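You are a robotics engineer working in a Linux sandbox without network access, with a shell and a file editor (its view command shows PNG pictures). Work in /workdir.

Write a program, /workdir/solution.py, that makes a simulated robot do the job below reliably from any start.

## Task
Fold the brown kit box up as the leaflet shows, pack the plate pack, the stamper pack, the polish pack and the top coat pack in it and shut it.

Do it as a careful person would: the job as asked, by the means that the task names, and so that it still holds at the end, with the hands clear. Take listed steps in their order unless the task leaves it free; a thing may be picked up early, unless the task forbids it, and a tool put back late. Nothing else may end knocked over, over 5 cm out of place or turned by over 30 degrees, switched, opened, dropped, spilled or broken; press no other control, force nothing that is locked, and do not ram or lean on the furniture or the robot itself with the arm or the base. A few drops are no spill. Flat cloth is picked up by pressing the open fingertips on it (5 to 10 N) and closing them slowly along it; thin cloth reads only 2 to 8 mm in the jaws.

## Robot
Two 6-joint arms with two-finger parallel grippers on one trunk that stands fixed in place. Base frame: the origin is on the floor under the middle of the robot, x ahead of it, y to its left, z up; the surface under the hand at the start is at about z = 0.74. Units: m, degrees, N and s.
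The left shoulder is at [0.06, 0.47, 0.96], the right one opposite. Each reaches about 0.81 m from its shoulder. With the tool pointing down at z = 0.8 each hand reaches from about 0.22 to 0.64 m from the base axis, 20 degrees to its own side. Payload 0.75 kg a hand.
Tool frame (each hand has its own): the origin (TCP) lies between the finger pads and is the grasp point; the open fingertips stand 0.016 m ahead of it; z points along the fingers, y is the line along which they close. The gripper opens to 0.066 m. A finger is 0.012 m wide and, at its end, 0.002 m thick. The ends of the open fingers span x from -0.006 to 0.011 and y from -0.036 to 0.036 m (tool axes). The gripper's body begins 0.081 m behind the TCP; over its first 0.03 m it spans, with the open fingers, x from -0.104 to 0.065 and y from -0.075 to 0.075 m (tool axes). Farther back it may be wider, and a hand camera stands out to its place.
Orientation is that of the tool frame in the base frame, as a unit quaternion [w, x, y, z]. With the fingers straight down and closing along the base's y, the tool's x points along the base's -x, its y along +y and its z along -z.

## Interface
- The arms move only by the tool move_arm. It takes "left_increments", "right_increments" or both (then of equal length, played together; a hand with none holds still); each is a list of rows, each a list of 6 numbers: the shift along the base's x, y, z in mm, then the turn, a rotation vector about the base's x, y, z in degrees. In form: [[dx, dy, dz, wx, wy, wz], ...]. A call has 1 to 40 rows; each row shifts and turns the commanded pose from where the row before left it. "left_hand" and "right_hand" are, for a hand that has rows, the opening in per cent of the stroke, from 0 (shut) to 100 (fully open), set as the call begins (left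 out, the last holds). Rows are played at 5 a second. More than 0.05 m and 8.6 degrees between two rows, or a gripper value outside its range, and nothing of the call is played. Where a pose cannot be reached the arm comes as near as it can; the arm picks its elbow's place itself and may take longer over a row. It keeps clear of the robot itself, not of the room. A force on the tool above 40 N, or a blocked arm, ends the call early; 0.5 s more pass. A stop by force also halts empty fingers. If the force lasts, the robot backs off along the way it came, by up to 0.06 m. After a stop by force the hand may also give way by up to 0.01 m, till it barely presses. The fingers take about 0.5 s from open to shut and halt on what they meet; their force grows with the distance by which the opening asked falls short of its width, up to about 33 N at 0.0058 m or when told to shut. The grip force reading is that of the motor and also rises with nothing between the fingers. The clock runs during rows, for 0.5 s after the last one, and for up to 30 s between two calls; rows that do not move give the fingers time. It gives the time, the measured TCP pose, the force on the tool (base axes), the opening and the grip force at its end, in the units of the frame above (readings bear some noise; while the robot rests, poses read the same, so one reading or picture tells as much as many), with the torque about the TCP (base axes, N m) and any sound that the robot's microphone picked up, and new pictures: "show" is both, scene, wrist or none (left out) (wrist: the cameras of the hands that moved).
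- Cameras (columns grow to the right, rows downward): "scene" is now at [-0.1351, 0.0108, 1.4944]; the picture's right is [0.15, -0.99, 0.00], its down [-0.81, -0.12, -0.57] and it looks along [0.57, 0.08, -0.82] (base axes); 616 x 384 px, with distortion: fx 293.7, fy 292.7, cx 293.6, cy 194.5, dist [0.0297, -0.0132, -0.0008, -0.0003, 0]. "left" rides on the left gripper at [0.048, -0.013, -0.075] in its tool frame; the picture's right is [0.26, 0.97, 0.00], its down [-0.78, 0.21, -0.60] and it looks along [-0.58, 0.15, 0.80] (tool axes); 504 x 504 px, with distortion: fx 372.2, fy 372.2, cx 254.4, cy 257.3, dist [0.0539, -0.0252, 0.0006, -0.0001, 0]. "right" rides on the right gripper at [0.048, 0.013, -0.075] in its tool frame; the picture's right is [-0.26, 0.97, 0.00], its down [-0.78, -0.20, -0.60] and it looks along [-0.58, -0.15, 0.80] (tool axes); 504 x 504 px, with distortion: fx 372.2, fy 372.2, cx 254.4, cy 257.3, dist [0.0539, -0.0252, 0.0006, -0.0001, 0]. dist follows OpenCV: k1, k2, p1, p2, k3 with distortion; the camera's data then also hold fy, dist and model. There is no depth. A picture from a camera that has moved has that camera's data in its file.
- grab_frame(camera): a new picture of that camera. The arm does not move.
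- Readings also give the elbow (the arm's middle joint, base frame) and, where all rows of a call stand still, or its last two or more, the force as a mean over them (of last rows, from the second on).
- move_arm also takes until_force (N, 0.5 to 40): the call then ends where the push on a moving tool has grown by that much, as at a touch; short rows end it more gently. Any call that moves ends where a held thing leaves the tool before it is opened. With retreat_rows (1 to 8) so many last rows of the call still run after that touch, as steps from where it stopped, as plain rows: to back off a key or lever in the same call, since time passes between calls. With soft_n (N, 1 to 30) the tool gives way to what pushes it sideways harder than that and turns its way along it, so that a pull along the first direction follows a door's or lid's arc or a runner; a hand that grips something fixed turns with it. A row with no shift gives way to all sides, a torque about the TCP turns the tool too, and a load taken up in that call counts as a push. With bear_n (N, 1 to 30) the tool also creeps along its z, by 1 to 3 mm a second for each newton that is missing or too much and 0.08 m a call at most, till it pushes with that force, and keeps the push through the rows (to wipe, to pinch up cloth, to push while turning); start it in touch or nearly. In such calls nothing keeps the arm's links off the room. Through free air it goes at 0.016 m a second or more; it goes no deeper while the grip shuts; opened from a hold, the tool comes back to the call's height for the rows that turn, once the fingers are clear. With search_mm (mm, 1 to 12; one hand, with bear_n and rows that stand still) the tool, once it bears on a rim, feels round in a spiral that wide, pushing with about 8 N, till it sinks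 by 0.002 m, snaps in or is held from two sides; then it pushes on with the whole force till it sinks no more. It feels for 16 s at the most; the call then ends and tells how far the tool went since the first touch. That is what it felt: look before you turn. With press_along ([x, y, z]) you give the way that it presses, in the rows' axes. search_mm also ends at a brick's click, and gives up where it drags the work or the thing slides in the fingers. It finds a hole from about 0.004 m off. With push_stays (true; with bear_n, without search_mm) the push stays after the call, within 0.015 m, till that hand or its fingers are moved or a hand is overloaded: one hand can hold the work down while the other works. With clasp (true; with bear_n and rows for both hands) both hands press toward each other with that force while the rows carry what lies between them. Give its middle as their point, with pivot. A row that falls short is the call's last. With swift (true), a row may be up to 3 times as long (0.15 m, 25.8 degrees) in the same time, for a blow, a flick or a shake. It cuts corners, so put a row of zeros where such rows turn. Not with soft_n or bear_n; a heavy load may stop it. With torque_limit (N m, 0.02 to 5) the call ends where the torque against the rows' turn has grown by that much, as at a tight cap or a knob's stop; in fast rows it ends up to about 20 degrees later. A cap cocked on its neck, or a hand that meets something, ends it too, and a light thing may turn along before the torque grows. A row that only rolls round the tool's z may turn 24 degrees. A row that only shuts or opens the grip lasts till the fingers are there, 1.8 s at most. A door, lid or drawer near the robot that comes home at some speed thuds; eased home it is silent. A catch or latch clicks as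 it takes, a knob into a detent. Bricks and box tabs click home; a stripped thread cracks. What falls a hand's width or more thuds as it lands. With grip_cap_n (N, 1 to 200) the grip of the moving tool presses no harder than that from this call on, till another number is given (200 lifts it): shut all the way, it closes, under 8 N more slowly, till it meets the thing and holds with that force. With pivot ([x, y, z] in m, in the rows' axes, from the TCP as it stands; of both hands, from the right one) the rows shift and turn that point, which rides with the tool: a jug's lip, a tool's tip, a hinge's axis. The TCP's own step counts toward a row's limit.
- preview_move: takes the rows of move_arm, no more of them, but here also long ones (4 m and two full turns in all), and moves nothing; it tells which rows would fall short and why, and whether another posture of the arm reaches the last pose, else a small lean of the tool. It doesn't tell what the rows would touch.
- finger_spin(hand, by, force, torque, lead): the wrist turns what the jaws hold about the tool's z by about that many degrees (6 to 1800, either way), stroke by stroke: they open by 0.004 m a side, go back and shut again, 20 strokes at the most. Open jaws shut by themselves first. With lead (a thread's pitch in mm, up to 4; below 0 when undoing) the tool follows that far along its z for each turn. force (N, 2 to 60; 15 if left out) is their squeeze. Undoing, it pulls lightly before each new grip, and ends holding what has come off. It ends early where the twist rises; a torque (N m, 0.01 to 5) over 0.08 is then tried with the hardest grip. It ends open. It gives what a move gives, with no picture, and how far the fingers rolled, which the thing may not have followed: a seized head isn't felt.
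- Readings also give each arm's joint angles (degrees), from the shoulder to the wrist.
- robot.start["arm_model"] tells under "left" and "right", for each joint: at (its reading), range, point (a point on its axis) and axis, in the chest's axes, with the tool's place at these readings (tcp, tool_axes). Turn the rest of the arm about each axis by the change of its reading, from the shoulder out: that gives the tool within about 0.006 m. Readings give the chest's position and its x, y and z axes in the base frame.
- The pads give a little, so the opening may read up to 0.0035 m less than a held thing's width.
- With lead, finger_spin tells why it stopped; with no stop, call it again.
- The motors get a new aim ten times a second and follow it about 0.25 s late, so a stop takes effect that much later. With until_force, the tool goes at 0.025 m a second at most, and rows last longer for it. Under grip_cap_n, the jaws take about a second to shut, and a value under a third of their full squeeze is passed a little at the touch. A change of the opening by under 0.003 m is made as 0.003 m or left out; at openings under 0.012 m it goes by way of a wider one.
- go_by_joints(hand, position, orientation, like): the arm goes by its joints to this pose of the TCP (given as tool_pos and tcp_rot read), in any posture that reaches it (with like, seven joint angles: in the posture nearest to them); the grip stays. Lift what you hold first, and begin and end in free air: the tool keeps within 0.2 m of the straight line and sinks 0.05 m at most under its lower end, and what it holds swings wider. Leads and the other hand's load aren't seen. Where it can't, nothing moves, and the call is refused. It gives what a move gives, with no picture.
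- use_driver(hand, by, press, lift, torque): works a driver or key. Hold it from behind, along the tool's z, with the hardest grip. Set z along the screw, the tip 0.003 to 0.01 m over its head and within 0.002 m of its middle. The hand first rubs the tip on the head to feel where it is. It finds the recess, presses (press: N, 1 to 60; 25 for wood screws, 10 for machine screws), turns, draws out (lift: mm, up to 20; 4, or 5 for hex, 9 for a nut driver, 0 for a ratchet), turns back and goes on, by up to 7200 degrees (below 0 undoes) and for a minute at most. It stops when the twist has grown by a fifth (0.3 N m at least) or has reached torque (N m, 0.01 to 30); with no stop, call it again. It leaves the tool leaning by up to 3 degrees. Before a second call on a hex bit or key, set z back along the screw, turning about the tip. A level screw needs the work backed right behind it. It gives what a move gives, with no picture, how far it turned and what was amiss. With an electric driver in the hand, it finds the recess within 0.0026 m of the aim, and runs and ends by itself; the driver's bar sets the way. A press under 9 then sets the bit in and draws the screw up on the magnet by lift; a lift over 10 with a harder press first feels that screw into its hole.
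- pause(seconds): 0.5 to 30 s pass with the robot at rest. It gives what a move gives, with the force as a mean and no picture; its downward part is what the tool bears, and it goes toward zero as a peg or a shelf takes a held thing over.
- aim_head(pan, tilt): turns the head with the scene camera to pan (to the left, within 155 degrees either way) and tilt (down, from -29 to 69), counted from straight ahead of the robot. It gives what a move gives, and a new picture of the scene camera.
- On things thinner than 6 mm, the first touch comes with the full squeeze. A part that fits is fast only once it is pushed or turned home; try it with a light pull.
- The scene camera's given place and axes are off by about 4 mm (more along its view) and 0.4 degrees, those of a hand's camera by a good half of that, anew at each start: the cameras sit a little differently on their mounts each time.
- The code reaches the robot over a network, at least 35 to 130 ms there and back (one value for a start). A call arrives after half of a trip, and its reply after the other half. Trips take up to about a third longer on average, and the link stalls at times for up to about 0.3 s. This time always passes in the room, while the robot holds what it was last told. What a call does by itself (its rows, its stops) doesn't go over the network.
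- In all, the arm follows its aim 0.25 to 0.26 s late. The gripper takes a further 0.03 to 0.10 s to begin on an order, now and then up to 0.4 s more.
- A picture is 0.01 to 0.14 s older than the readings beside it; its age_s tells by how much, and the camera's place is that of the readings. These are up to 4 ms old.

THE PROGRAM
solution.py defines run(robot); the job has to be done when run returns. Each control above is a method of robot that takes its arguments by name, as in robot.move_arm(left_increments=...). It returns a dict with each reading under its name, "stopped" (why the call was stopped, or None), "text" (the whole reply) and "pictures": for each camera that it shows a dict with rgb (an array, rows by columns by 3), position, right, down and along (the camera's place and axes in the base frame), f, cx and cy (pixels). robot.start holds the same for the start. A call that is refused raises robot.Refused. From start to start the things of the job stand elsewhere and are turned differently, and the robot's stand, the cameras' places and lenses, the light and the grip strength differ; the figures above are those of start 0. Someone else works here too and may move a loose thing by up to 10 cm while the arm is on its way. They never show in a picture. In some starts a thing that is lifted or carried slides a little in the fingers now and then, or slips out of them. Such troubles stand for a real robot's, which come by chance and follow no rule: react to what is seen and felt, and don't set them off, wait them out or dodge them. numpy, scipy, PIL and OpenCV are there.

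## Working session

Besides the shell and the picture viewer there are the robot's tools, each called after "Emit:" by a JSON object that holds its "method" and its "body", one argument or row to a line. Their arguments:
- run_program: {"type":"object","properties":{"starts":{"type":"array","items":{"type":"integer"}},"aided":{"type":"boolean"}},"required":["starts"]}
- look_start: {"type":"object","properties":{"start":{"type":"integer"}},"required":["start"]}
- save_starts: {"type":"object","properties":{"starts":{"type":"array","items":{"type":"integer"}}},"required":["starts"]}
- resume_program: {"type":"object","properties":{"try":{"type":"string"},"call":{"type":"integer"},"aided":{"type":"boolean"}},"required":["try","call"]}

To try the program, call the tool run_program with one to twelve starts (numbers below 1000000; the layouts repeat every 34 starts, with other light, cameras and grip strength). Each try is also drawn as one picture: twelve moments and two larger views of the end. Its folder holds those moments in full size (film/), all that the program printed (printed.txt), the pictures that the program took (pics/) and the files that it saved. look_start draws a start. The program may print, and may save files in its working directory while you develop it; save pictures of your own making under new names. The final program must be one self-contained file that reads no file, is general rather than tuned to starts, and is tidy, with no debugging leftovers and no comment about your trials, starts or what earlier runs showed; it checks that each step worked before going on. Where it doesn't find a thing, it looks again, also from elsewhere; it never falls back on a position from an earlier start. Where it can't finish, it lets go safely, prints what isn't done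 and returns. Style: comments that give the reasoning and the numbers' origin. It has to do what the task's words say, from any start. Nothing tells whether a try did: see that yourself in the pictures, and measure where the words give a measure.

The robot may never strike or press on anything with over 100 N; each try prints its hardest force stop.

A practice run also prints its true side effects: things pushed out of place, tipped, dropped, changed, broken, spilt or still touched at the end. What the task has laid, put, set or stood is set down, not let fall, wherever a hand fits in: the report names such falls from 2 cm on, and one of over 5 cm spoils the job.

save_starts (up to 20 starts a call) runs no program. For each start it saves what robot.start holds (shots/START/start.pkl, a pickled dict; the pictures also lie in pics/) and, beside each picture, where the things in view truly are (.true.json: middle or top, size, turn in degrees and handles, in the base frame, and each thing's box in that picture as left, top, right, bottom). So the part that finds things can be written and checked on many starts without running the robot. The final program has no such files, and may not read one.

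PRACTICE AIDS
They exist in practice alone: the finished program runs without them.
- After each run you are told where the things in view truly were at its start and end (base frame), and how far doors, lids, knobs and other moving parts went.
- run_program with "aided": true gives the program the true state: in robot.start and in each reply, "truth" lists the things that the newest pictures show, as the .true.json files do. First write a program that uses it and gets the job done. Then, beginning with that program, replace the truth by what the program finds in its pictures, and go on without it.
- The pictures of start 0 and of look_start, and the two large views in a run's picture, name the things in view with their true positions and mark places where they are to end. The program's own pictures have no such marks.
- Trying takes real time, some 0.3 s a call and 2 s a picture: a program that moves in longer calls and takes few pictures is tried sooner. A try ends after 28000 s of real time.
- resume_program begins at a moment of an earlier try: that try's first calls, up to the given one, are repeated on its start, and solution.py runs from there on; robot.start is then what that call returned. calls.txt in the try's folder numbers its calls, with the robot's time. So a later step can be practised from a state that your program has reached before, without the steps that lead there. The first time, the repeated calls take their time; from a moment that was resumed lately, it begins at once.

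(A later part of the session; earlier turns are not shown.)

```bash
cd /workdir && cat src/4see.py
```

```text
# ---------------------------------------------------------------- seeing
CARD_WARMTH = 0.41      # log(red / blue) of the card less that of the table, in any light


class View:
    """A picture, and the camera's place and axes as far as they are known."""

    def __init__(self, picture):
        self.place = np.array(picture['position'])
        self.axes = np.array([picture[key] for key in ('right', 'down', 'along')]).T
        self.focal, self.centre = np.array([picture['f'], picture['fy']]), np.array([picture['cx'], picture['cy']])
        self.lens = np.array(picture['dist'], float)
        self.rgb = cv2.GaussianBlur(picture['rgb'].astype(np.float32), (0, 0), 0.8) + 3
        self.level = self.rgb.mean(axis=2)
        self.warmth = np.log(self.rgb[..., 0] / self.rgb[..., 2])

    def nudged(self, error, pivot):
        """The same picture from a camera turned about a pivot and shifted."""
        other, matrix = copy.copy(self), turn(error[:3])
        other.place, other.axes = pivot + matrix @ (self.place - pivot) + error[3:], matrix @ self.axes
        return other

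    def project(self, places):
        seen = (places - self.place) @ self.axes
        x, y = np.moveaxis(np.clip(seen[..., :2] / np.maximum(seen[..., 2:], 0.005), -1.3, 1.3), -1, 0)
        k1, k2, p1, p2, _ = self.lens
        r2 = x * x + y * y
        scale = 1 + k1 * r2 + k2 * r2 * r2
        return self.centre + self.focal * np.stack([x * scale + 2 * p1 * x * y + p2 * (r2 + 2 * x * x),
                                                    y * scale + 2 * p2 * x * y + p1 * (r2 + 2 * y * y)], -1)

    def rays(self, pixels):
        flat = cv2.undistortPoints(((pixels - self.centre) / self.focal).reshape(-1, 1, 2), np.eye(3), self.lens)
        return np.c_[flat[:, 0], np.ones(len(flat))] @ self.axes.T

    def inside(self, pixels, margin=2):
        return np.all((pixels > margin) & (pixels < np.array(self.level.shape[::-1]) - 1 - margin), axis=-1)


def sample(image, pixels):
    return map_coordinates(image, [pixels[..., 1], pixels[..., 0]], order=1, mode='nearest')


def rim_of(outline, step=4.0):
    """Points along a convex outline, each with its edge's direction and outward normal."""
    corners = np.c_[outline, np.zeros(len(outline))]
    rows = []
    for start, end in zip(corners, np.roll(corners, -1, axis=0)):
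        count, along = int(norm(end - start) / step), unit(end - start)
        out = np.cross(along, Z) * np.sign(np.cross(along, Z) @ (start - corners.mean(axis=0)))
        rows += [(start + (end - start) * (k + 0.5) / count, along, out) for k in range(count)]
    return np.array(rows)


RIMS = {name: rim_of(panel[3]) for name, panel in PANELS.items()}
HULLS = {name: ConvexHull(panel[3]).equations for name, panel in PANELS.items()}


def meets(box, origin, rays, names=PANELS, margin=0.0):
    """For each ray, how many of its lengths off it first meets one of the panels."""
    origin, rays = box.local(origin), rays @ box.axes * 1000
    first = np.full(len(rays), np.inf)
    for name in names:
        matrix, shift = box.placing(name)
        start, way = (origin - shift) @ matrix, rays @ matrix
        far = (CARD / 2 - start[2]) / (way[:, 2] + 1e-12)
        flat = start[:2] + way[:, :2] * far[:, None]
        hit = (far > 0) & np.all(flat @ HULLS[name][:, :2].T + HULLS[name][:, 2] < margin, axis=1)
        first = np.where(hit, np.minimum(first, far), first)
    return first


def silhouette(box, view, skip=()):
    """The rim points that stand against the table: {panel: flat points}, and their normals in the picture."""
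    points, normals, beyond = {}, [], []
    for name in PANELS:
        matrix, shift = box.placing(name)
        rim = RIMS[name] @ matrix.T
        sight = rim[:, 0] + shift - box.local(view.place)
        across = np.cross(sight, rim[:, 1])
        across *= (np.sign(np.sum(across * rim[:, 2], axis=1)) / norm(across, axis=1))[:, None]
        # Of the card's two faces, the one whose edge lies farther out makes the outline.
        flat = RIMS[name][:, 0] + np.outer(across @ matrix[:, 2] > 0, Z * CARD)
        places = flat @ matrix.T + shift
        pixels = view.project(box.world(places))
        along = view.project(box.world(places + rim[:, 1])) - pixels
        normal = along[:, ::-1] * [1, -1] / (norm(along, axis=1)[:, None] + 1e-9)
        normal *= np.sign(np.sum(normal * (view.project(box.world(places + across)) - pixels), axis=1))[:, None]
        keep = view.inside(pixels) & (name not in skip)
        points[name] = flat[keep]
        normals.append(normal[keep])
        beyond.append((places + across * norm(sight, axis=1)[:, None] * 4 / view.focal[0])[keep])
    free = np.isinf(meets(box, view.place, box.world(np.vstack(beyond)) - view.place, margin=1.5))
    parts = np.split(free, np.cumsum([len(part) for part in points.values()]))
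    return {name: flat[part] for (name, flat), part in zip(points.items(), parts)}, np.vstack(normals)[free]


def card_edges(view, pixels, normals, reach):
    """How far along each normal card gives way to table, and whether it does."""
    steps = np.arange(-reach - 4, reach + 4.1, 0.5)
    lines = pixels[:, None] + steps[:, None] * normals[:, None]
    warmth, level = sample(view.warmth, lines), sample(view.level, lines)
    drop = warmth[:, 2:-10] - warmth[:, 10:-2]
    # The table is half as bright again as the card; the black arms are far darker than either.
    ratio = level[:, 12:] / level[:, :-12]
    slope = (warmth[:, 4:-8] - warmth[:, 8:-4]) * ((drop > 0.45 * CARD_WARMTH) & (ratio > 0.8) & (ratio < 3.2)
                                                   & view.inside(lines[:, 6:-6]))
    steps = steps[6:-6]
    best = np.argmax(slope * (1 - 0.4 * np.abs(steps) / reach), axis=1)
    near = slope * (np.abs(steps - steps[best][:, None]) < 1.6)
    found = (near.max(axis=1, initial=0) > 0) & (np.abs(steps[best]) < reach)
    return (near ** 2 @ steps) / (np.sum(near ** 2, axis=1) + 1e-9), found


class Fit:
    """Lays the model's outline on a picture by moving the camera, the box and its creases.

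    `doubt` is the covariance of the camera's turn and shift and of the box's x, y and yaw;
    `creases` gives the deviation in degrees of those creases that may have moved.
    """

    def __init__(self, view, box, doubt, creases, reach, skip=()):
        prior = block_diag(doubt, np.diag(np.square(list(creases.values()), dtype=float)))
        root = np.linalg.cholesky(prior)

        def state(x):
            values, moved = root @ x, copy.deepcopy(box)
            moved.x, moved.y, moved.yaw = np.array([box.x, box.y, box.yaw]) + values[6:9]
            for name, change in zip(creases, values[9:]):
                moved.angle[name] += change
            return view.nudged(values[:6], view.place), moved

        def outline(x, points):
            seen, moved = state(x)
            return seen.project(moved.world(np.vstack([moved.on(name, flat) for name, flat in points.items()])))

        x, weight = np.zeros(len(prior)), np.eye(len(prior))
        self.count, self.share = 0, 0.0
        for span in [r for r in (60, 60, 40, 40, 28, 20, 14, 9, 6) if r <= reach] + [4, 3, 3]:
            points, normals = silhouette(state(x)[1], state(x)[0], skip)
            pixels = outline(x, points)
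            misses, found = card_edges(view, pixels, normals, span)
            if found.sum() < 8:
                self.count = 0
                break
            slope = np.stack([np.sum((outline(x + 1e-4 * step, points) - pixels) * normals, axis=1)[found] / 1e-4
                              for step in np.eye(len(x))], axis=1)
            change, noise = np.zeros(len(x)), max(0.7, span / 6)
            for _ in range(8):
                left = misses[found] - slope @ change
                # Neighbouring points share their errors, so six count as one.
                trust = 1 / (noise ** 2 + left ** 2) / 6
                weight = slope.T @ (slope * trust[:, None]) + np.eye(len(x))
                change = np.linalg.solve(weight, slope.T @ (trust * misses[found]) - x)
            x = x + change
            self.count, self.share = int(np.sum(np.abs(left) < 1.5)), np.sum(np.abs(left) < 1.5) / len(found)
        self.view, self.box = state(x)
        self.change, self.strain = (root @ x)[:9], norm(x)
        self.doubt = (root @ np.linalg.inv(weight) @ root.T)[:9, :9]


class Survey:
    """Where the box, the cameras and the arms truly are, with one covariance for all.

    The state holds the box's x, y and yaw, the scene camera's turn and shift, and for each
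    arm its joint offsets, the shift of its base and that of its camera on the mount.
    """
    BOX, SCENE, ARM = slice(0, 3), slice(3, 9), {'left': slice(9, 21), 'right': slice(21, 33)}

    def __init__(self, rig, box):
        self.rig, self.box = rig, box
        self.scene = np.zeros(6)
        arm = np.r_[rad([0.8, 0.8, 0.8, 3, 3, 3]), [0.012] * 3, 0.0015, 0.0015, 0.003]
        self.doubt = np.diag(np.r_[0.01, 0.01, 0.05, [rad(0.45)] * 3, [0.004] * 3, arm, arm] ** 2)

    def loosen(self, shift, yaw):
        """The box may have moved by so many mm and degrees."""
        self.doubt[self.BOX, self.BOX] += np.diag([shift / 1000, shift / 1000, rad(yaw)]) ** 2

    def view(self, camera, picture):
        """The picture from the camera's true place, and how that place hangs on the state."""
        view, slope = View(picture), np.zeros((9, len(self.doubt)))
        slope[6:, self.BOX] = np.eye(3)
        if camera == 'scene':
            slope[:6, self.SCENE] = np.eye(6)
            return view.nudged(self.scene, view.place), slope
        hand = self.rig.hands[camera]
        (read, read_axes), (place, axes) = forward(hand.side, hand.q), forward(hand.side, hand.q + hand.offset)
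        slope[:6, self.ARM[camera]] = np.c_[jacobian(hand.side, hand.q + hand.offset, (view.place - read) @ read_axes),
                                            np.vstack([np.zeros((3, 6)), np.c_[np.eye(3), axes]])]
        error = np.r_[turn_between(read_axes, axes), place + hand.shift + axes @ hand.mount - read]
        return view.nudged(error, read), slope

    def learn(self, slope, prior, change, posterior):
        gain = self.doubt @ slope.T @ np.linalg.inv(prior)
        self.doubt = self.doubt + gain @ (posterior - prior) @ gain.T
        step = gain @ change
        self.box.x, self.box.y, self.box.yaw = np.array([self.box.x, self.box.y, self.box.yaw]) + step[self.BOX]
        self.scene = self.scene + step[self.SCENE]
        for name, hand in self.rig.hands.items():
            offset, shift, mount = np.split(step[self.ARM[name]], [6, 9])
            hand.offset, hand.shift, hand.mount = hand.offset + offset, hand.shift + shift, hand.mount + mount

    def see(self, camera, picture, creases=None, reach=14, skip=()):
        """Refine the state from a picture; None if the box isn't where it was expected."""
        view, slope = self.view(camera, picture)
        own = [rad(0.03)] * 3 + [0.0003] * 3 if camera == 'scene' else [rad(0.25)] * 3 + [0.0008] * 3
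        prior = slope @ self.doubt @ slope.T + np.diag(np.r_[own, 1e-5, 1e-5, 1e-5] ** 2)
        folded = {name: 3.0 for name, angle in self.box.angle.items() if angle > 2 and name not in skip}
        fit = Fit(view, self.box, prior, {**folded, **(creases or {})}, reach, skip)
        log_fit(self, camera, fit)  #D
        if fit.count < 30 or fit.strain > 7:
            return None
        self.learn(slope, prior, fit.change, fit.doubt)
        self.box.angle.update({name: fit.box.angle[name] for name in creases or ()})
        return fit

    def touched(self, hand, height):
        """The fingertip rests on something so many mm above the table."""
        place, axes = hand.pose()
        slope = np.zeros((1, len(self.doubt)))
        slope[0, self.ARM[hand.name]] = np.r_[jacobian(hand.side, hand.q + hand.offset, hand.spot)[5], Z, 0, 0, 0]
        miss = TABLE + height / 1000 + 0.005 * abs(axes[2, 0]) - place[2]
        prior = slope @ self.doubt @ slope.T
        share = prior / (prior + 0.001 ** 2)
        if abs(miss) < 3 * np.sqrt(prior[0, 0]) + 0.003:
            self.learn(slope, prior, share[0] * miss, prior * (1 - share))


def table_grid(step):
    """Places on the table's plane, in rows along x and columns along y."""
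    x, y = np.meshgrid(np.arange(0.1, 0.85, step), np.arange(-0.75, 0.75, step), indexing='ij')
    return np.stack([x, y, np.full_like(x, TABLE)], axis=-1)


def table_colour(view):
    """The table fills most of the scene picture's middle, and is its brightest part."""
    colours = view.rgb[tuple(np.clip(view.project(table_grid(0.01)[25:45, 20:130]), 0, [615, 383]).astype(int).T[::-1])]
    colours = colours.reshape(-1, 3)
    level = colours.sum(axis=1)
    return np.median(colours[level > np.percentile(level, 60)], axis=0)


def cardness(view, white):
    """+1 on card, -1 on the table, 0 on what hides them."""
    tint = np.log(view.rgb / white)
    warmth, green = tint[..., 0] - tint[..., 2], tint[..., 1] - (tint[..., 0] + tint[..., 2]) / 2
    lit = view.level > 0.3 * white.mean()
    card = lit & (np.abs(warmth - 1.1 * CARD_WARMTH) < 0.22) & (np.abs(green) < 0.12)
    table = (view.level > 0.5 * white.mean()) & (np.abs(warmth) < 0.18) & (np.abs(green) < 0.08)
    return card.astype(np.float32) - table


def search(view, white, box, yaws):
    """Where the box, folded as it is, best matches the scene picture: score, x, y, yaw."""
    step, half = 0.004, 100
    grid = table_grid(step)
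    pixels = view.project(grid)
    seen = np.pad(sample(cardness(view, white), pixels) * view.inside(pixels), half)
    best = (-np.inf,)
    for yaw in yaws:
        trial, shape = copy.copy(box), np.zeros((2 * half + 1,) * 2, np.float32)
        trial.yaw = yaw
        for name, panel in PANELS.items():
            sight = trial.world(trial.on(name, np.c_[panel[3], np.zeros(len(panel[3]))])) - view.place
            shadow = view.place + sight * (TABLE - view.place[2]) / sight[:, 2:]
            cv2.fillPoly(shape, [np.round((shadow[:, 1::-1] - [box.y, box.x]) / step + half).astype(np.int32)], 1)
        # Card inside the outline and table in a band round it both count for a match.
        shape -= 2 * (cv2.dilate(shape, np.ones((9, 9))) - shape)
        score = cv2.matchTemplate(seen, shape, cv2.TM_CCORR) / np.abs(shape).sum()
        at = np.unravel_index(score.argmax(), score.shape)
        best = max(best, (score[at], *grid[at][:2], yaw))
    return best


# The packs: length, width and height in mm, and the hue of their print in degrees.
PACKS = {'plate': ((125, 55, 18), 303), 'stamper': ((60, 32, 26), 212),
         'polish': ((70, 28, 26), 163), 'top coat': ((70, 28, 26), 0)}


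def pack_corners(name, x, y, yaw):
    unit_box = np.array([(a, b, c) for c in (0, 1) for a, b in ((-0.5, -0.5), (0.5, -0.5), (0.5, 0.5), (-0.5, 0.5))])
    return unit_box * PACKS[name][0] / 1000 @ turn(Z * yaw).T + [x, y, TABLE]


def pack_pixels(view, white, name):
    """The largest patch of the pack's hue that lies over the table."""
    red, green, blue = np.moveaxis(np.log(view.rgb / white), -1, 0)
    colour = (red - green + 1.155j * ((red + green) / 2 - blue)) * np.exp(-1j * rad(PACKS[name][1]))
    mask = (np.abs(colour) > 0.3) & (np.abs(np.angle(colour)) < rad(24)) & (view.level > 0.16 * white.mean())
    mask = cv2.morphologyEx(mask.astype(np.uint8), cv2.MORPH_OPEN, np.ones((2, 2)))
    # The white lettering splits the patch, so pieces a few pixels apart count as one.
    count, labels = cv2.connectedComponents(cv2.dilate(mask, np.ones((7, 7))))
    best = np.zeros((0, 2))
    for label in range(1, count):
        pixels = np.argwhere((labels == label) & (mask > 0))[:, ::-1] - 0.5
        ray = view.rays(pixels.mean(axis=0))[0]
        x, y, _ = view.place + ray * (TABLE + 0.012 - view.place[2]) / ray[2]
        if ray[2] < 0 and 0.15 < x < 0.85 and abs(y) < 0.75 and len(pixels) > len(best):
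            best = pixels
    return best


def find_pack(view, white, name):
    """The x, y and yaw at which the pack's outline matches its patch, and the misfit in mm; or None."""
    pixels = pack_pixels(view, white, name)
    if len(pixels) < 25:
        return None
    ways = np.array([np.cos(rad(np.arange(0, 360, 10))), np.sin(rad(np.arange(0, 360, 10)))])
    extent = (pixels @ ways).max(axis=0)
    ray = view.rays(pixels.mean(axis=0))[0]
    far = (TABLE + 0.012 - view.place[2]) / ray[2]

    def misses(state):
        """Blur makes the patch a little larger or smaller all round; the last unknown is by how much."""
        return np.r_[(view.project(pack_corners(name, *state[:3])) @ ways).max(axis=0) + state[3] - extent, state[3]]

    fit = min((least_squares(misses, [*(view.place + ray * far)[:2], yaw, 0], x_scale=[0.002, 0.002, 0.1, 1])
               for yaw in rad([0, 60, 120])), key=lambda result: result.cost)
    return fit.x[:3], 1000 * far / view.focal[0] * np.sqrt(np.mean(fit.fun ** 2))
```

```bash
cd /workdir && cat src/5hand.py
```

```text
# ---------------------------------------------------------------- handling the blank
DOWN = frame(-Z, -U)
HOLD = 26       # N on the blank, which the table then holds with a fifth of that
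MOST_FORCE = 30  # N in the reading, which the joints' friction swells; the robot stops at 40


def leaning(toward, lean, aside=np.zeros(3), slant=0):
    """Fingers down, their tips leading by `lean` degrees one way and `slant` another."""
    along = toward * np.sin(rad(lean)) - Z * np.cos(rad(lean))
    return along * np.cos(rad(slant)) + aside * np.sin(rad(slant))


def reaching(hand, *places):
    """Axes that lean outward just enough to reach these places, the camera toward the arm."""
    away = [(place - shoulder(hand.side)) * [1, 1, 0] for place in places]
    heading = unit(sum(map(unit, away)))
    lean = np.arcsin(np.clip((max(map(norm, away)) - 0.5) / 0.216, 0, 0.7))
    return frame(leaning(heading, deg(lean)), -heading)


class Work:
    """Looking at the box and the basic ways of touching it."""

    def __init__(self, robot):
        self.rig = Rig(robot)
        self.box = None
        self.pins = {}      # the point of the box that a hand presses on

    def find_blank(self):
        """Find the flat box. F is the hand by its front wall, L the one by its lid."""
        self.park(*self.rig.hands.values())
        for pan in (0, 20, -20, None):
            picture = self.rig.picture('scene')
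            view = View(picture)
            self.white = table_colour(view)
            score, x, y, yaw = search(view, self.white, Box(0.4, 0, 0, 1), rad(np.arange(0, 360, 4)))
            if score > 0.55:
                break
            if pan is None:
                raise Stuck('the flat box is not in sight')
            self.rig.take(self.rig.robot.aim_head(pan=pan, tilt=55))
        self.box = Box(x, y, (yaw + np.pi / 2) % np.pi - np.pi / 2, 1 if np.cos(yaw) > 0 else -1)
        self.survey = Survey(self.rig, self.box)
        self.survey.see('scene', picture, reach=6)
        names = ('left', 'right') if self.box.mirror < 0 else ('right', 'left')
        self.F, self.L = (self.rig.hands[name] for name in names)
        self.calibrate()
        self.find_table_edge()

    def park(self, *hands):
        """Wait high and to the side, where the head sees the whole table."""
        self.lift(*hands)
        self.rig.swing({hand: (np.array([0.27, 0.52 * hand.side, 0.99]), DOWN) for hand in hands},
                       opening={hand: STROKE for hand in hands})

    def calibrate(self):
        """Views of the blank from three sides tell each arm's offsets."""
        for hand in (self.F, self.L):
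            for x, y, z, heading, lean in ((0.33, 0.22, 0.92, 25, 10), (0.4, 0.2, 0.88, 85, 0),
                                           (0.47, 0.14, 0.87, 140, 10)):
                axes = turn(Z * -hand.side * rad(heading)) @ turn(V * rad(lean)) @ DOWN
                self.rig.swing({hand: (np.array([x, y * hand.side, z]), axes)}, rest=2)
                self.look(hand, reach=60)
            self.park(hand)

    def find_table_edge(self):
        view = self.survey.view('scene', self.rig.picture('scene'))[0]
        grid = table_grid(0.004)[:, 75:300]
        table = sample(cardness(view, self.white), view.project(grid)) < -0.5
        # The edge runs along y; things on it only hide the table, so most columns tell it.
        runs = cv2.erode(table.astype(np.uint8), np.ones((5, 1)), anchor=(0, 0))
        self.edge = np.percentile(grid[runs.argmax(axis=0), 0, 0][runs.any(axis=0)], 30)

    def look(self, hand=None, creases=None, reach=14, skip=()):
        camera = hand.name if hand else 'scene'
        return self.survey.see(camera, self.rig.picture(camera), creases, reach if hand else min(reach, 6), skip)

    def look_from_end(self, hand, skip=()):
        """From above the hand's own end of the base, where both corners stand out against the table."""
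        out = V if hand is self.L else -V
        self.use(hand)
        self.approach(hand, self.box.pose(out * 190 + 135 * Z, -Z, out), STROKE)
        self.survey.loosen(3, 1.5)
        self.look(hand, reach=20, skip=skip)

    def measure(self, name, angles, hand=None):
        """A crease's angle: the one of those given whose outline best matches the picture, refined."""
        camera = hand.name if hand else 'scene'
        picture = self.rig.picture(camera)
        view = self.survey.view(camera, picture)[0]
        moving = carried_by(name)
        pixels = np.mgrid[2:view.level.shape[1]:2 + 3 * bool(hand), 2:view.level.shape[0]:2 + 3 * bool(hand)]
        pixels = pixels.reshape(2, -1).T.astype(float)
        rays, seen = view.rays(pixels), sample(cardness(view, self.white), pixels)
        to_crease = self.box.world(self.box.on(name, np.r_[PANELS[name][1], 0])) - view.place
        keep = (seen != 0) & (norm(np.cross(rays, to_crease), axis=1) < 0.3 * norm(rays, axis=1))
        rays, seen = rays[keep], seen[keep]
        keep = np.isinf(meets(self.box, view.place, rays, [other for other in PANELS if other not in moving]))
        scores = []
        for self.box.angle[name] in angles:
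            scores.append(seen[keep] @ np.isfinite(meets(self.box, view.place, rays[keep], moving)))
        self.box.angle[name] = float(angles[int(np.argmax(scores))])
        self.survey.see(camera, picture, {name: 4.0}, 14 if hand else 6)
        note(self, 'measured ' + name)  #D
        return self.box.angle[name]

    def measure_ear(self, name, hand):
        """An ear stands against card, so it is told by its cut edge, which shows as a dark line. 0 if none shows."""
        view = self.survey.view(hand.name, self.rig.picture(hand.name))[0]
        outline = np.c_[PANELS[name][3], np.zeros(5)]
        edge = np.r_[np.linspace(outline[4], outline[3], 16)[2:], np.linspace(outline[3], outline[2], 8)[1:-1]]
        strip = edge + np.arange(-8, 8.1, 0.4)[:, None, None] * Z
        angles, depths = np.arange(50, 125, 1.5), []
        for angle in angles:
            profile = np.log(sample(view.level, view.project(self.box.world(self.box.on(name, strip, {name: angle})))))
            dips = np.minimum(profile[:-12], profile[12:]) - profile[6:-6]
            depths.append(np.clip(dips, -0.3, 0.5).mean(axis=1).max())
        dump(self, name, view); note(self, 'ear %s %.0f/%.0f dip %.2f' % (short(name), angles[np.argmax(depths)], true_angle(self.box, name), max(depths)))  #D
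        return angles[np.argmax(depths)] if max(depths) > 0.1 else 0.0

    def tip(self, hand):
        return self.box.local(hand.pose()[0])

    def use(self, hand, gap=0.0, toward=None, axes=None):
        """Give paths for the middle of the fingertips, or for the finger on one side."""
        hand.spot = FINGERTIP
        if toward is not None:
            hand.spot = FINGERTIP + V * np.sign(axes[:, 1] @ self.box.axes @ toward) * (gap / 2 + 0.001)

    def approach(self, hand, pose, gap, height=130):
        here, axes = hand.pose(hand.goal)
        z = TABLE + height / 1000
        if here[2] < z - 0.005:
            self.rig.move({hand: [(np.r_[here[:2], z], axes)]}, speed=0.15, rest=0)
        self.rig.swing({hand: (np.r_[pose[0][:2], max(z, pose[0][2])], pose[1])}, opening={hand: gap})
        self.rig.settle(hand, pose, speed=0.15)

    def feel_down(self, hand, pose, depths):
        """Step down by so many mm from a pose till the tool stays behind; whether it did."""
        for depth in depths:
            self.rig.move({hand: [(pose[0] - depth / 1000 * Z, pose[1])]}, speed=0.03, free=False)
            if hand.pose()[0][2] - hand.pose(hand.goal)[0][2] > 0.0025:
                return True
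        return False

    def land(self, hand, pose, height):
        """Lower the fingertip on something so many mm thick, which also tells the arm's height."""
        corner = 5 * abs(pose[1][2, 0])
        if not self.feel_down(hand, (np.r_[pose[0][:2], TABLE + (height + corner) / 1000], pose[1]), (3, 5.5, 8, 10.5, 13)):
            raise Stuck('the %s hand found nothing to rest on' % hand.name)
        if abs(off := self.tip(hand)[2] - height - corner) > 4: print('    landed', hand.name, round(off, 1))  #D
        self.survey.touched(hand, height)
        return self.tip(hand)[2]

    def bear(self, hand, force):
        """Press down with a force, in steps, and with less if the reading comes too near the robot's limit."""
        place, axes = hand.pose(hand.goal)
        level = hand.joints_for(np.r_[place[:2], max(place[2], hand.pose()[0][2] - 0.002)], axes)
        hand.goal = hand.goal if level is None else level
        for most in (min(force, 12), force)[:1 + (force > 12)]:
            self.rig.play({hand: [hand.goal] * 2}, free=False,
                          push={hand: -Z * min(most, MOST_FORCE - hand.force - hand.push[2] + 8 * (most <= 12))})
        if hand.force > MOST_FORCE + 3: print('    bear', hand.name, hand.push[2], hand.force)  #D

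    def press(self, hand, point, axes):
        """Set both open fingers on the card, so that it cannot turn under them."""
        place = self.box.world(point)
        self.use(hand)
        self.approach(hand, (place + 0.015 * Z, axes), STROKE)
        if self.box_has_moved():
            raise Stuck('the box has been moved')
        self.land(hand, (place, axes), max(CARD, point[2]))
        self.pins[hand.name] = point

    def brace(self, hand, force):
        self.rig.play({hand: [hand.goal]}, free=False, rest=0, push={hand: self.box.axes @ force + Z * hand.push[2]})

    def lift(self, *hands, height=130):
        poses = {hand: hand.pose(hand.goal) for hand in hands if hand.pose(hand.goal)[0][2] < TABLE + height / 1000 - 0.005}
        for hand in hands:
            self.pins.pop(hand.name, None)
        if poses:
            self.rig.move({hand: [(place + 0.012 * Z, axes)] for hand, (place, axes) in poses.items()},
                          speed=0.04, free=False, rest=0)
            self.rig.move({hand: [(np.r_[place[:2], TABLE + height / 1000], axes)]
                           for hand, (place, axes) in poses.items()}, speed=0.15)

    def let_go(self):
        """After a mishap: open the fingers, go straight up and out of the way."""
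        for hand in self.rig.hands.values():
            for step in (lambda: self.rig.play({hand: [hand.goal]}, free=False, opening={hand: max(hand.gap, 0.03)},
                                               rest=3, grip_cap_n=200),
                         lambda: self.lift(hand), lambda: self.park(hand)):
                try:
                    step()
                except Stuck:
                    continue

    def slide(self, hands, x, y, yaw):
        """Slide the box under the fingers that press on it; the table holds with a fifth of their force."""
        box, goal = self.box, np.array([x, y, yaw])
        pressing = {hand: -8 * Z for hand in hands}
        for _ in range(3):
            start, paths, push = np.array([box.x, box.y, box.yaw]), {}, {}
            if norm((goal - start) * [1, 1, 0.2]) < 0.01:
                break
            for hand in hands:
                self.bear(hand, 8)
                place, axes = hand.pose(hand.goal)
                paths[hand] = [(Box(*way, box.mirror).world(box.local(place)), turn(Z * (way[2] - box.yaw)) @ axes)
                               for way in np.linspace(start, goal, 5)[1:]]
                push[hand] = pressing[hand] + 2.5 * unit(paths[hand][-1][0] - place + 1e-6)
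            self.rig.move(paths, speed=0.06, spin=20, free=False, push=push, rest=2)
            self.rig.play({hand: [hand.goal] for hand in hands}, free=False, rest=0, push=pressing)
            box.x, box.y, box.yaw = goal
            self.find_box()

    def search_box(self, picture, turns=30):
        view = self.survey.view('scene', picture)[0]
        return search(view, self.white, self.box, self.box.yaw + rad(np.arange(-turns, turns + 1, 3)))

    def box_has_moved(self):
        score, x, y, yaw = self.search_box(self.rig.picture('scene'))
        return norm([x - self.box.x, y - self.box.y, 0.15 * (yaw - self.box.yaw)]) > 0.028

    def find_box(self, turns=30):
        picture = self.rig.picture('scene')
        score, *place = self.search_box(picture, turns)
        if score < 0.4:
            raise Stuck('the box is not in sight')
        self.box.x, self.box.y, self.box.yaw = place
        self.survey.loosen(6, 3)
        self.survey.see('scene', picture, reach=6)
        if score < .7: note(self, 'found %.2f' % score)  #D

    def hold(self, hand, point, axes=None, to=None, force=HOLD):
        """Pin the box at a point, after sliding it square to a place: x, and y toward the front hand."""
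        if self.pins.get(hand.name) != point:
            self.press(hand, point, reaching(hand, self.box.world(point)) if axes is None else axes)
        if to is not None:
            self.slide((hand,), to[0], to[1] * self.F.side, 0)
        self.bear(hand, force)

    def tilted(self, hand, lean, camera_side):
        """Axes for holding: the tips lead toward the other hand, and the jaws open along u."""
        return self.box.pose(Z, leaning(V if hand is self.F else -V, lean), camera_side)[1]

    def edge_poses(self, edge, inward, aside, slant, camera_side):
        """Poses by depth past an edge, height and lean, with the jaws opening across the edge."""
        def at(depth, z, lean):
            along = leaning(inward, lean, aside, slant)
            x = np.cross(inward * np.cos(rad(lean)) + Z * np.sin(rad(lean)), along)
            return self.box.pose(np.r_[edge, 0] + inward * depth + Z * z, along, x * np.sign(x @ camera_side))
        return at

    def pry(self, hand, at, inward, force, width, top):
        """Lift a flat panel's edge to the height `top` with the pad of the finger that stands outside it.

        Friction alone lifts it the first 2 mm, and the crease keeps about half of that.
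        On a second pass the slanted pad gets under the edge and carries it up.
        """
        rig, way = self.rig, self.box.axes @ inward

        def depth():
            return (hand.pose()[0] - at(0, 0, 8)[0]) @ way * 1000

        def raise_edge(edge, lean, height, unstuck=-np.inf):
            """Gives the heights ordered last and as the tip left the table, its depth then, and whether the edge still stops it."""
            rig.settle(hand, at(edge - 5, 6, lean), within=0.004, speed=0.03)
            floor = self.land(hand, at(edge - 5, 0, lean), 0)
            z = leaving = floor - 2.4
            met = now = depth()
            for _ in range(20):
                rig.move({hand: [at(edge, z, lean)]}, speed=0.015, free=False, rest=0, push={hand: way * force})
                note_pry(self, hand, at, inward)  #D
                # As the table lets go of the tip, the push slides it in. It is raised only once it has stopped.
                sliding, now = depth() > now + 0.8, depth()
                hand.give_way(waist=sliding)
                risen = self.tip(hand)[2] - floor
                leaving, met = z if risen < 0.6 else leaving, now if risen < 1.2 else met
                stopped = now < min(met + 3, 8)
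                if not stopped or (risen > height and not sliding):
                    break
                if not sliding:
                    # The joints' friction holds the tip down for some mm more; meanwhile the blank creeps.
                    z = max(z + (0.8 if risen > 0.3 else 1.2), unstuck - 1 if now > edge - 1 else z)
            note_pry(self, hand, at, inward, True)  #D
            return z, leaving, met, stopped

        edge = -0.5
        for _ in range(3):
            z, leaving, met, stopped = raise_edge(edge, 6, 1.9)
            if stopped:
                # Sinking while it lets go, the pad would wipe the edge flat again.
                rig.move({hand: [at(edge, z + 1.5, 6)]}, speed=0.003, free=False, push={hand: -0.5 * way})
                edge = met
                z = raise_edge(edge, 11, 0.3, leaving)[0]
                break
            edge = max(met, -2) if met < 7 else edge - 4
        # Friction creeps, so this lift is made in one go.
        ups = np.linspace(0, top, round(top / 6.3) + 1)[1:]
        ins = width - np.sqrt(width ** 2 - ups ** 2)
        rig.move({hand: [at(edge + step, z + up, np.interp(up, [6, 19, 38], [17, 20, 23])) for step, up in zip(ins, ups)]},
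                 speed=0.03, free=False, push={hand: hand.push})
        note_pry(self, hand, at, inward, 2)  #D

    def prying(self, hand, holder, at, out, width=52, top=19):
        """Pry at an edge, a little differently each time, till the caller has seen it come up."""
        for force in (2.3, 2.3, 2.8, 1.9, 2.5, 3.2):
            self.use(hand, STROKE, out, at(0, 0, 8)[1])
            self.approach(hand, at(-8, 50, 8), STROKE, height=100)
            self.survey.loosen(3, 1.5)
            self.look(hand, reach=20)
            self.brace(holder, 2 * out)
            self.pry(hand, at, -out, force, width, top)
            yield
        raise Stuck('an edge of the box would not come up')
```

```bash
cd /workdir && cat src/6fold.py
```

```text
# ---------------------------------------------------------------- folding
# A crease springs back to about 0.6 of the angle at which it was held for some seconds.
CREEP_TIME = 9


class Folding(Work):
    """The leaflet's steps 2 to 10. One hand holds the box and slides it to where the other can work.

    The places, as x and as y toward the front hand, keep that hand clear of the robot's deck
    and of the leaflet, and the edge that it pries on the table.
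    """

    def straighten(self):
        """Slide the blank square to the robot with both hands."""
        box, x, y = self.box, max(0.37, self.edge + 0.08), 0.1 * self.F.side
        for hand, point in ((self.F, (0, -120, 0)), (self.L, (0, 220, 0))):
            self.press(hand, point, reaching(hand, box.world(point), Box(x, y, 0, box.mirror).world(point)))
        self.slide((self.F, self.L), x, y, 0)
        self.park(self.F, self.L)

    def fold_over(self, name, holder, hand, edge, aside, slant, camera_side, most, rest):
        """Pry a flat panel up, and hold it over at the angle `most`, from which it springs back to `rest`."""
        box, rig = self.box, self.rig
        crease, out = np.r_[PANELS[name][1], 0], PANELS[name][2]
        width = (np.r_[edge, 0] - crease) @ out
        at = self.edge_poses(edge, -out, aside, slant, camera_side)

        def arc(angle):
            c, s, radius = np.cos(rad(angle)), np.sin(rad(angle)), width * np.interp(angle, [50, 80], [0.82, 0.69])
            return at(width - radius * c - 2 * s, radius * s - 2 * c, np.interp(angle, [25, 155], [22, 35]))

        self.moving = carried_by(name)  #D
        for _ in self.prying(hand, holder, at, out, width, 0.72 * width):
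            rig.move({hand: [arc(angle) for angle in np.linspace(58, most, 7)]}, speed=0.07, free=False)
            rig.wait(CREEP_TIME)
            peek(self, 'held')  #D
            rig.move({hand: [arc(angle) for angle in np.linspace(most, 0.7 * rest, 6)]}, speed=0.1, free=False)
            self.brace(holder, 0 * U)
            self.lift(hand)
            self.survey.loosen(4, 2)
            self.look(hand, reach=28, skip=carried_by(name))
            if self.measure(name, np.arange(0, 120, 5), hand) > 0.65 * rest:
                break
        box.angle[name] = rest
        self.moving = []  #D

    def far_side(self):
        # The holder stands nearly in line with the push, so that the blank doesn't turn.
        self.hold(self.L, (-75, 15, 0), to=(max(0.37, self.edge + 0.08), 0.1))
        self.fold_over('far side', self.L, self.F, (143.2, -20), V, 25, -V, 155, 82)
        self.park(self.F, self.L)

    def near_side(self):
        self.hold(self.F, (28, -60, 0), self.tilted(self.F, 28, -V), (max(0.45, self.edge + 0.18), 0.1))
        self.fold_over('near side', self.F, self.L, (-143.2, 20), -V, 25, V, 155, 82)
        self.park(self.F, self.L)

    def ears(self, hand, wall, most):
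        """Swing each ear round in the slot between the fingers, which also keeps its side upright."""
        box, rig = self.box, self.rig
        out = V if wall == 'back' else -V
        names = {'far %s ear' % wall: U, 'near %s ear' % wall: -U}

        def at(across, angle):
            along = out * np.cos(rad(angle)) - across * np.sin(rad(angle))
            crease = across * (93 if wall == 'front' else 91) + out * 92.1
            # Which way the camera faces is set by the range of the wrist's roll.
            return box.pose(crease + along * 46 + 32 * Z, leaning(-out, 10), along * across[0])

        self.look_from_end(hand, skip=names)
        for name, across in names.items():
            self.moving = [name, PANELS[name][0]]  #D
            start = 0
            self.approach(hand, at(across, start), 0.03, height=85)
            rig.play({hand: [hand.goal]}, free=False, opening={hand: 0.005}, rest=2)
            rig.move({hand: [at(across, angle) for angle in np.linspace(start, most, 12)]}, speed=0.05, free=False)
            rig.wait(CREEP_TIME)
            peek(self, 'held')  #D
            rig.move({hand: [at(across, angle) for angle in np.linspace(most, 96, 6)]}, speed=0.06, free=False)
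            rig.play({hand: [hand.goal]}, free=False, opening={hand: 0.03})
            self.lift(hand, height=85)
            place, axes = at(across, 90)
            rig.move({hand: [(place + 0.06 * Z + axes[:, 0] * 0.015, axes)]}, opening={hand: STROKE}, rest=2)
            box.angle[name] = 90.0
            self.measure_ear(name, hand)

    def hold_for_front(self):
        self.hold(self.L, (0, 75, 0), self.tilted(self.L, 34, -V), (max(0.42, self.edge + 0.12), 0.1))

    def front_ears(self):
        self.hold_for_front()
        self.ears(self.F, 'front', 155)

    def crease_top(self):
        """Crease the wall top while the front wall still lies on the table.

        The upright wall has no stop behind it, and would give before this crease does.
        Pushed along the table at the raised edge, the card buckles at the wall top instead.
        """
        F, rig = self.F, self.rig
        at = self.edge_poses((0, -148), V, U, 0, -U)
        self.moving = carried_by('front')  #D
        for _ in self.prying(F, self.L, self.edge_poses((0, -201), V, U, 0, -U), -V):
            peek(self, 'pried')  #D
            rig.move({F: [at(-48, 22, 35), at(-42, 18, 40)]}, speed=0.04, free=False)
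            peek(self, 'under')  #D
            rig.move({F: [at(-45, 16, 5), at(-38, 25, 3), at(-27, 36, 3), at(-14, 43, 5)]}, speed=0.04, free=False,
                     push={F: self.box.axes @ V * 2})
            peek(self, 'buckled')  #D
            rig.move({F: [at(5, 43, 10)]}, speed=0.04, free=False)
            rig.wait(5)
            peek(self, 'held')  #D
            rig.move({F: [at(-12, 39, 15), at(-24, 32, 35), at(-36, 26, 35)]}, speed=0.04, free=False)
            self.brace(self.L, 0 * V)
            if self.measure('top', np.arange(0, 90, 5)) > 25:
                self.box.angle['top'] = 52.0
                return

    def raise_front(self):
        """Lift the wall a little by the inner wall, get one finger behind it and push it up to the ears."""
        F, rig, box = self.F, self.rig, self.box
        at = self.edge_poses((0, -94.6), V, U, 0, -U)

        def on_inner(front, top):
            """The fingertips halfway down the inner wall, along it."""
            point = box.on('inner', (0, -175, 0), {'front': front, 'top': top, 'inner': 0})
            return at(point[1] + 94.6, point[2], 90 - front - top)

        def behind(angle, radius, lean):
            c, s = np.cos(rad(angle)), np.sin(rad(angle))
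            return at(-radius * c - 2 * s, radius * s - 2 * c, lean)

        self.use(F)
        rig.move({F: [on_inner(0, 52)]}, speed=0.04, free=False)
        rig.play({F: [F.goal]}, free=False, opening={F: 0}, rest=5, grip_cap_n=8)
        rig.move({F: [on_inner(front, 50) for front in (15, 30, 45, 60)]}, speed=0.04, free=False, rest=5)
        peek(self, 'lifted')  #D
        rig.move({F: [on_inner(45, 48), on_inner(30, 48)]}, speed=0.04, free=False)
        rig.play({F: [F.goal]}, free=False, opening={F: STROKE}, rest=3, grip_cap_n=200)
        peek(self, 'dropped')  #D
        self.use(F, STROKE, -V, at(0, 0, 0)[1])
        rig.move({F: [at(-75, 35, 35), at(-62, 14, 50), behind(24, 43, 58)]}, speed=0.04, free=False)
        # Leaning far over, the fingers let the inner wall pass under the leading one.
        for part in ([behind(45, 43, 65), behind(68, 43, 67)], [behind(82, 42, 66)]):
            rig.move({F: part}, speed=0.04, free=False, push={F: box.axes @ V})
            peek(self, 'raising')  #D
        box.angle['top'] = 40.0
        if self.measure('front', np.arange(0, 100, 5)) < 60:
            raise Stuck('the front wall did not come up')

    def close_top(self):
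        """The leading finger folds the inner wall over and down, while the other keeps the front wall upright.

        Past upright the wall would throw the ears inward, so the push is trimmed to keep the fingers where it stands.
        """
        F, rig, box = self.F, self.rig, self.box
        at = self.edge_poses((0, -94.6), V, U, 0, -U)
        self.use(F)

        def step(angle, force):
            radius = np.interp(angle, [45, 65, 90, 120], [46, 40, 35, 33])
            behind = np.array([-0.75, np.interp(angle, [90, 120, 150, 160], [40, 33, 24, 22])])
            across = np.array([radius * np.sin(rad(angle)) + 4 * (angle > 100), 53 + radius * np.cos(rad(angle))]) - behind
            pose = at(*(behind + across / 2), deg(np.arctan2(across[1], across[0])))
            rig.move({F: [pose]}, speed=0.04, free=False, opening={F: norm(across) / 1000}, push={F: box.axes @ V * force})
            return (self.tip(F) - box.local(pose[0]))[1]

        step(32, 0.8)
        upright, force = step(32, 1.6) - 1.8, 0.9
        peek(self, 'stop %.1f' % upright)  #D
        for angle, ease in zip((32, 45, 55, 65, 77, 90, 102, 115, 130, 145, 160), (0, 0.1, 0.4, 0.3) + (0,) * 7):
            force -= ease
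            for _ in range(3):
                miss = step(angle, force) - upright
                force = np.clip(force - miss / 4, -2, 3)
                if abs(miss) < 0.8 or angle > 110:
                    break
            if angle in (55, 90, 130, 160): peek(self, 'to %d f%.1f' % (angle, force))  #D

    def seat_tabs(self):
        """Pinched, the tabs stand over their slots; the fingers then wipe them down till both click."""
        F, rig = self.F, self.rig
        at = self.edge_poses((0, -94.6), V, U, 0, -U)
        rig.move({F: [at(8, 8, 0)]}, speed=0.02, free=False, opening={F: 0.022})
        for height, grip in ((8, 22), (17, 14), (17, 14), (12, 30)) * 2:
            if F.gap < 0.008:
                rig.play({F: [F.goal]}, free=False, opening={F: 0.012}, rest=2)
            rig.move({F: [at(2.3, height, 0)]}, speed=0.03, free=False)
            rig.play({F: [F.goal]}, free=False, opening={F: 0}, rest=7, grip_cap_n=grip)
            pinched = F.gap  #D
            rig.play({F: [F.goal] * 3}, free=False, push={F: -22 * Z}, opening={F: 0}, rest=3, grip_cap_n=12)
            peek(self, 'wiped %.1f %.1f %s' % (pinched * 1000, F.gap * 1000, self.tip(F)[1:]))  #D
            rig.play({F: [F.goal]}, free=False)
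            if rig.clicks >= 2:
                break
        rig.play({F: [F.goal]}, free=False, opening={F: 0.03}, rest=2, grip_cap_n=200)
        self.lift(F)
        if rig.clicks < 2:
            raise Stuck('the tabs did not click home')

    def front_wall(self):
        self.hold_for_front()
        self.crease_top()
        save(self, 'creased')  #D
        self.raise_front()
        self.close_top()
        self.seat_tabs()
        self.box.angle.update({name: 89.5 for name in carried_by('front') + ['far side', 'near side']})
        self.moving = []  #D

    def hold_wall(self):
        """Hold the tray by its front wall's top. Pressed hard or drawn outward there, it would tip."""
        self.hold(self.F, (0, -91, 53.6), self.tilted(self.F, 25, V), force=13)
        self.brace(self.F, 1.2 * V)

    def hold_floor(self, to=None):
        self.hold(self.F, (0, -35, 0), self.tilted(self.F, 10, V), to)

    def back_ears(self):
        self.hold(self.L, (0, 75, 0), self.tilted(self.L, 34, -V), (max(0.4, self.edge + 0.08), 0.02), 8)
        self.park(self.L)
        self.hold_wall()
        self.ears(self.L, 'back', 160)
        self.lift(self.F)

    def on_lid(self, back, lid, along, lean):
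        """A fingertip on the lid's outer face, so many mm from its crease, at these angles of back wall and lid."""
        point = self.box.on('lid', (0, 146.7 + along, -1), {'back': back, 'lid': lid})
        return self.edge_poses((0, 94.6), -V, U, 0, -U)(94.6 - point[1], point[2], lean)

    def raise_lid(self, end):
        """Lift the lid and the back wall halfway, by the edge that lies so many mm from the lid's crease.

        Pushed at its very end, the lid would bend at its own crease. So the fingers
        turn flatter than the lid and reach under it, and the back wall's crease gives first.
        """
        F, L, rig = self.F, self.L, self.rig
        self.moving = carried_by('back')  #D
        for _ in self.prying(L, F, self.edge_poses((0, 147.5 + end), -V, U, 0, -U), V):
            peek(self, 'pried')  #D
            # The edge lies on the very end of the pad, so some push stays on till the finger is well under it.
            rig.move({L: [self.on_lid(9, 0, end - 5, 38), self.on_lid(14, 0, np.interp(end, [182, 226], [174, 208]), 56)]},
                     speed=0.04, spin=20, free=False, push={L: 0.5 * L.push})
            self.brace(F, V * (1.2 if self.pins[F.name][2] else 0))
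            rig.move({L: [self.on_lid(20, 0, np.interp(end, [182, 226], [166, 186]), 70), self.on_lid(28, 0, 163, 70),
                          self.on_lid(45, 2, 162, 68)]}, speed=0.07, free=False)
            if self.measure('back', np.arange(0, 70, 5)) > 30:
                return

    def back_wall(self):
        """Stand the back wall up against the ears, then lay the lid down again, where the table backs it."""
        F, L, box, rig = self.F, self.L, self.box, self.rig
        self.hold_floor((max(0.4, self.edge + 0.08), 0.02))
        self.raise_lid(226)
        way = [self.on_lid(*step) for step in ((28, 0, 163, 70), (45, 2, 162, 68), (60, 4, 163, 64), (75, 6, 164, 60), (87, 8, 164, 55))]
        rig.move({L: way[2:]}, speed=0.1, free=False)
        if self.measure('back', np.arange(50, 110, 5)) < 75:
            raise Stuck('the back wall did not come up')
        rig.move({L: way[-2::-1] + [self.on_lid(26, 0, 250, 70)]}, speed=0.12, free=False)
        peek(self, 'down')  #D
        self.use(L)
        axes = self.tilted(L, 20, -V)
        way = [(box.world(box.on('lid', (0, 305, 0), {'back': angle, 'lid': 0})), axes) for angle in (65, 50, 35, 20, 12, 5)]
        self.approach(L, way[0], STROKE, height=290)
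        rig.move({L: way[1:]}, speed=0.1, free=False)
        self.land(L, (box.world((0, 305, 0)), axes), CARD)
        box.angle['back'], self.pins[L.name] = 0.0, (0, 305, 0)
        self.slide((F, L), max(0.43, self.edge + 0.16), 0.18 * F.side, 0)
        self.lift(F)

    def near_wing(self):
        self.hold(self.L, (0, 305, 0), self.tilted(self.L, 20, -V), (max(0.43, self.edge + 0.16), 0.18))
        self.fold_over('near wing', self.L, self.F, (-130, 215), V, 15, -V, 165, 91)
        self.park(self.F, self.L)

    def hold_lid(self):
        self.hold(self.F, (-15, 180, 0), self.tilted(self.F, 15, V), (max(0.37, self.edge + 0.08), 0.13))

    def far_wing(self):
        self.hold_lid()
        self.fold_over('far wing', self.F, self.L, (130, 270), -V, 25, V, 165, 91)

    def flap(self):
        """The flap is left short of upright: its spring against the inner wall is what keeps the box shut."""
        self.hold_lid()
        self.fold_over('flap', self.F, self.L, (0, 373), U, 0, -U, 120, 70)
        self.park(self.F, self.L)
```

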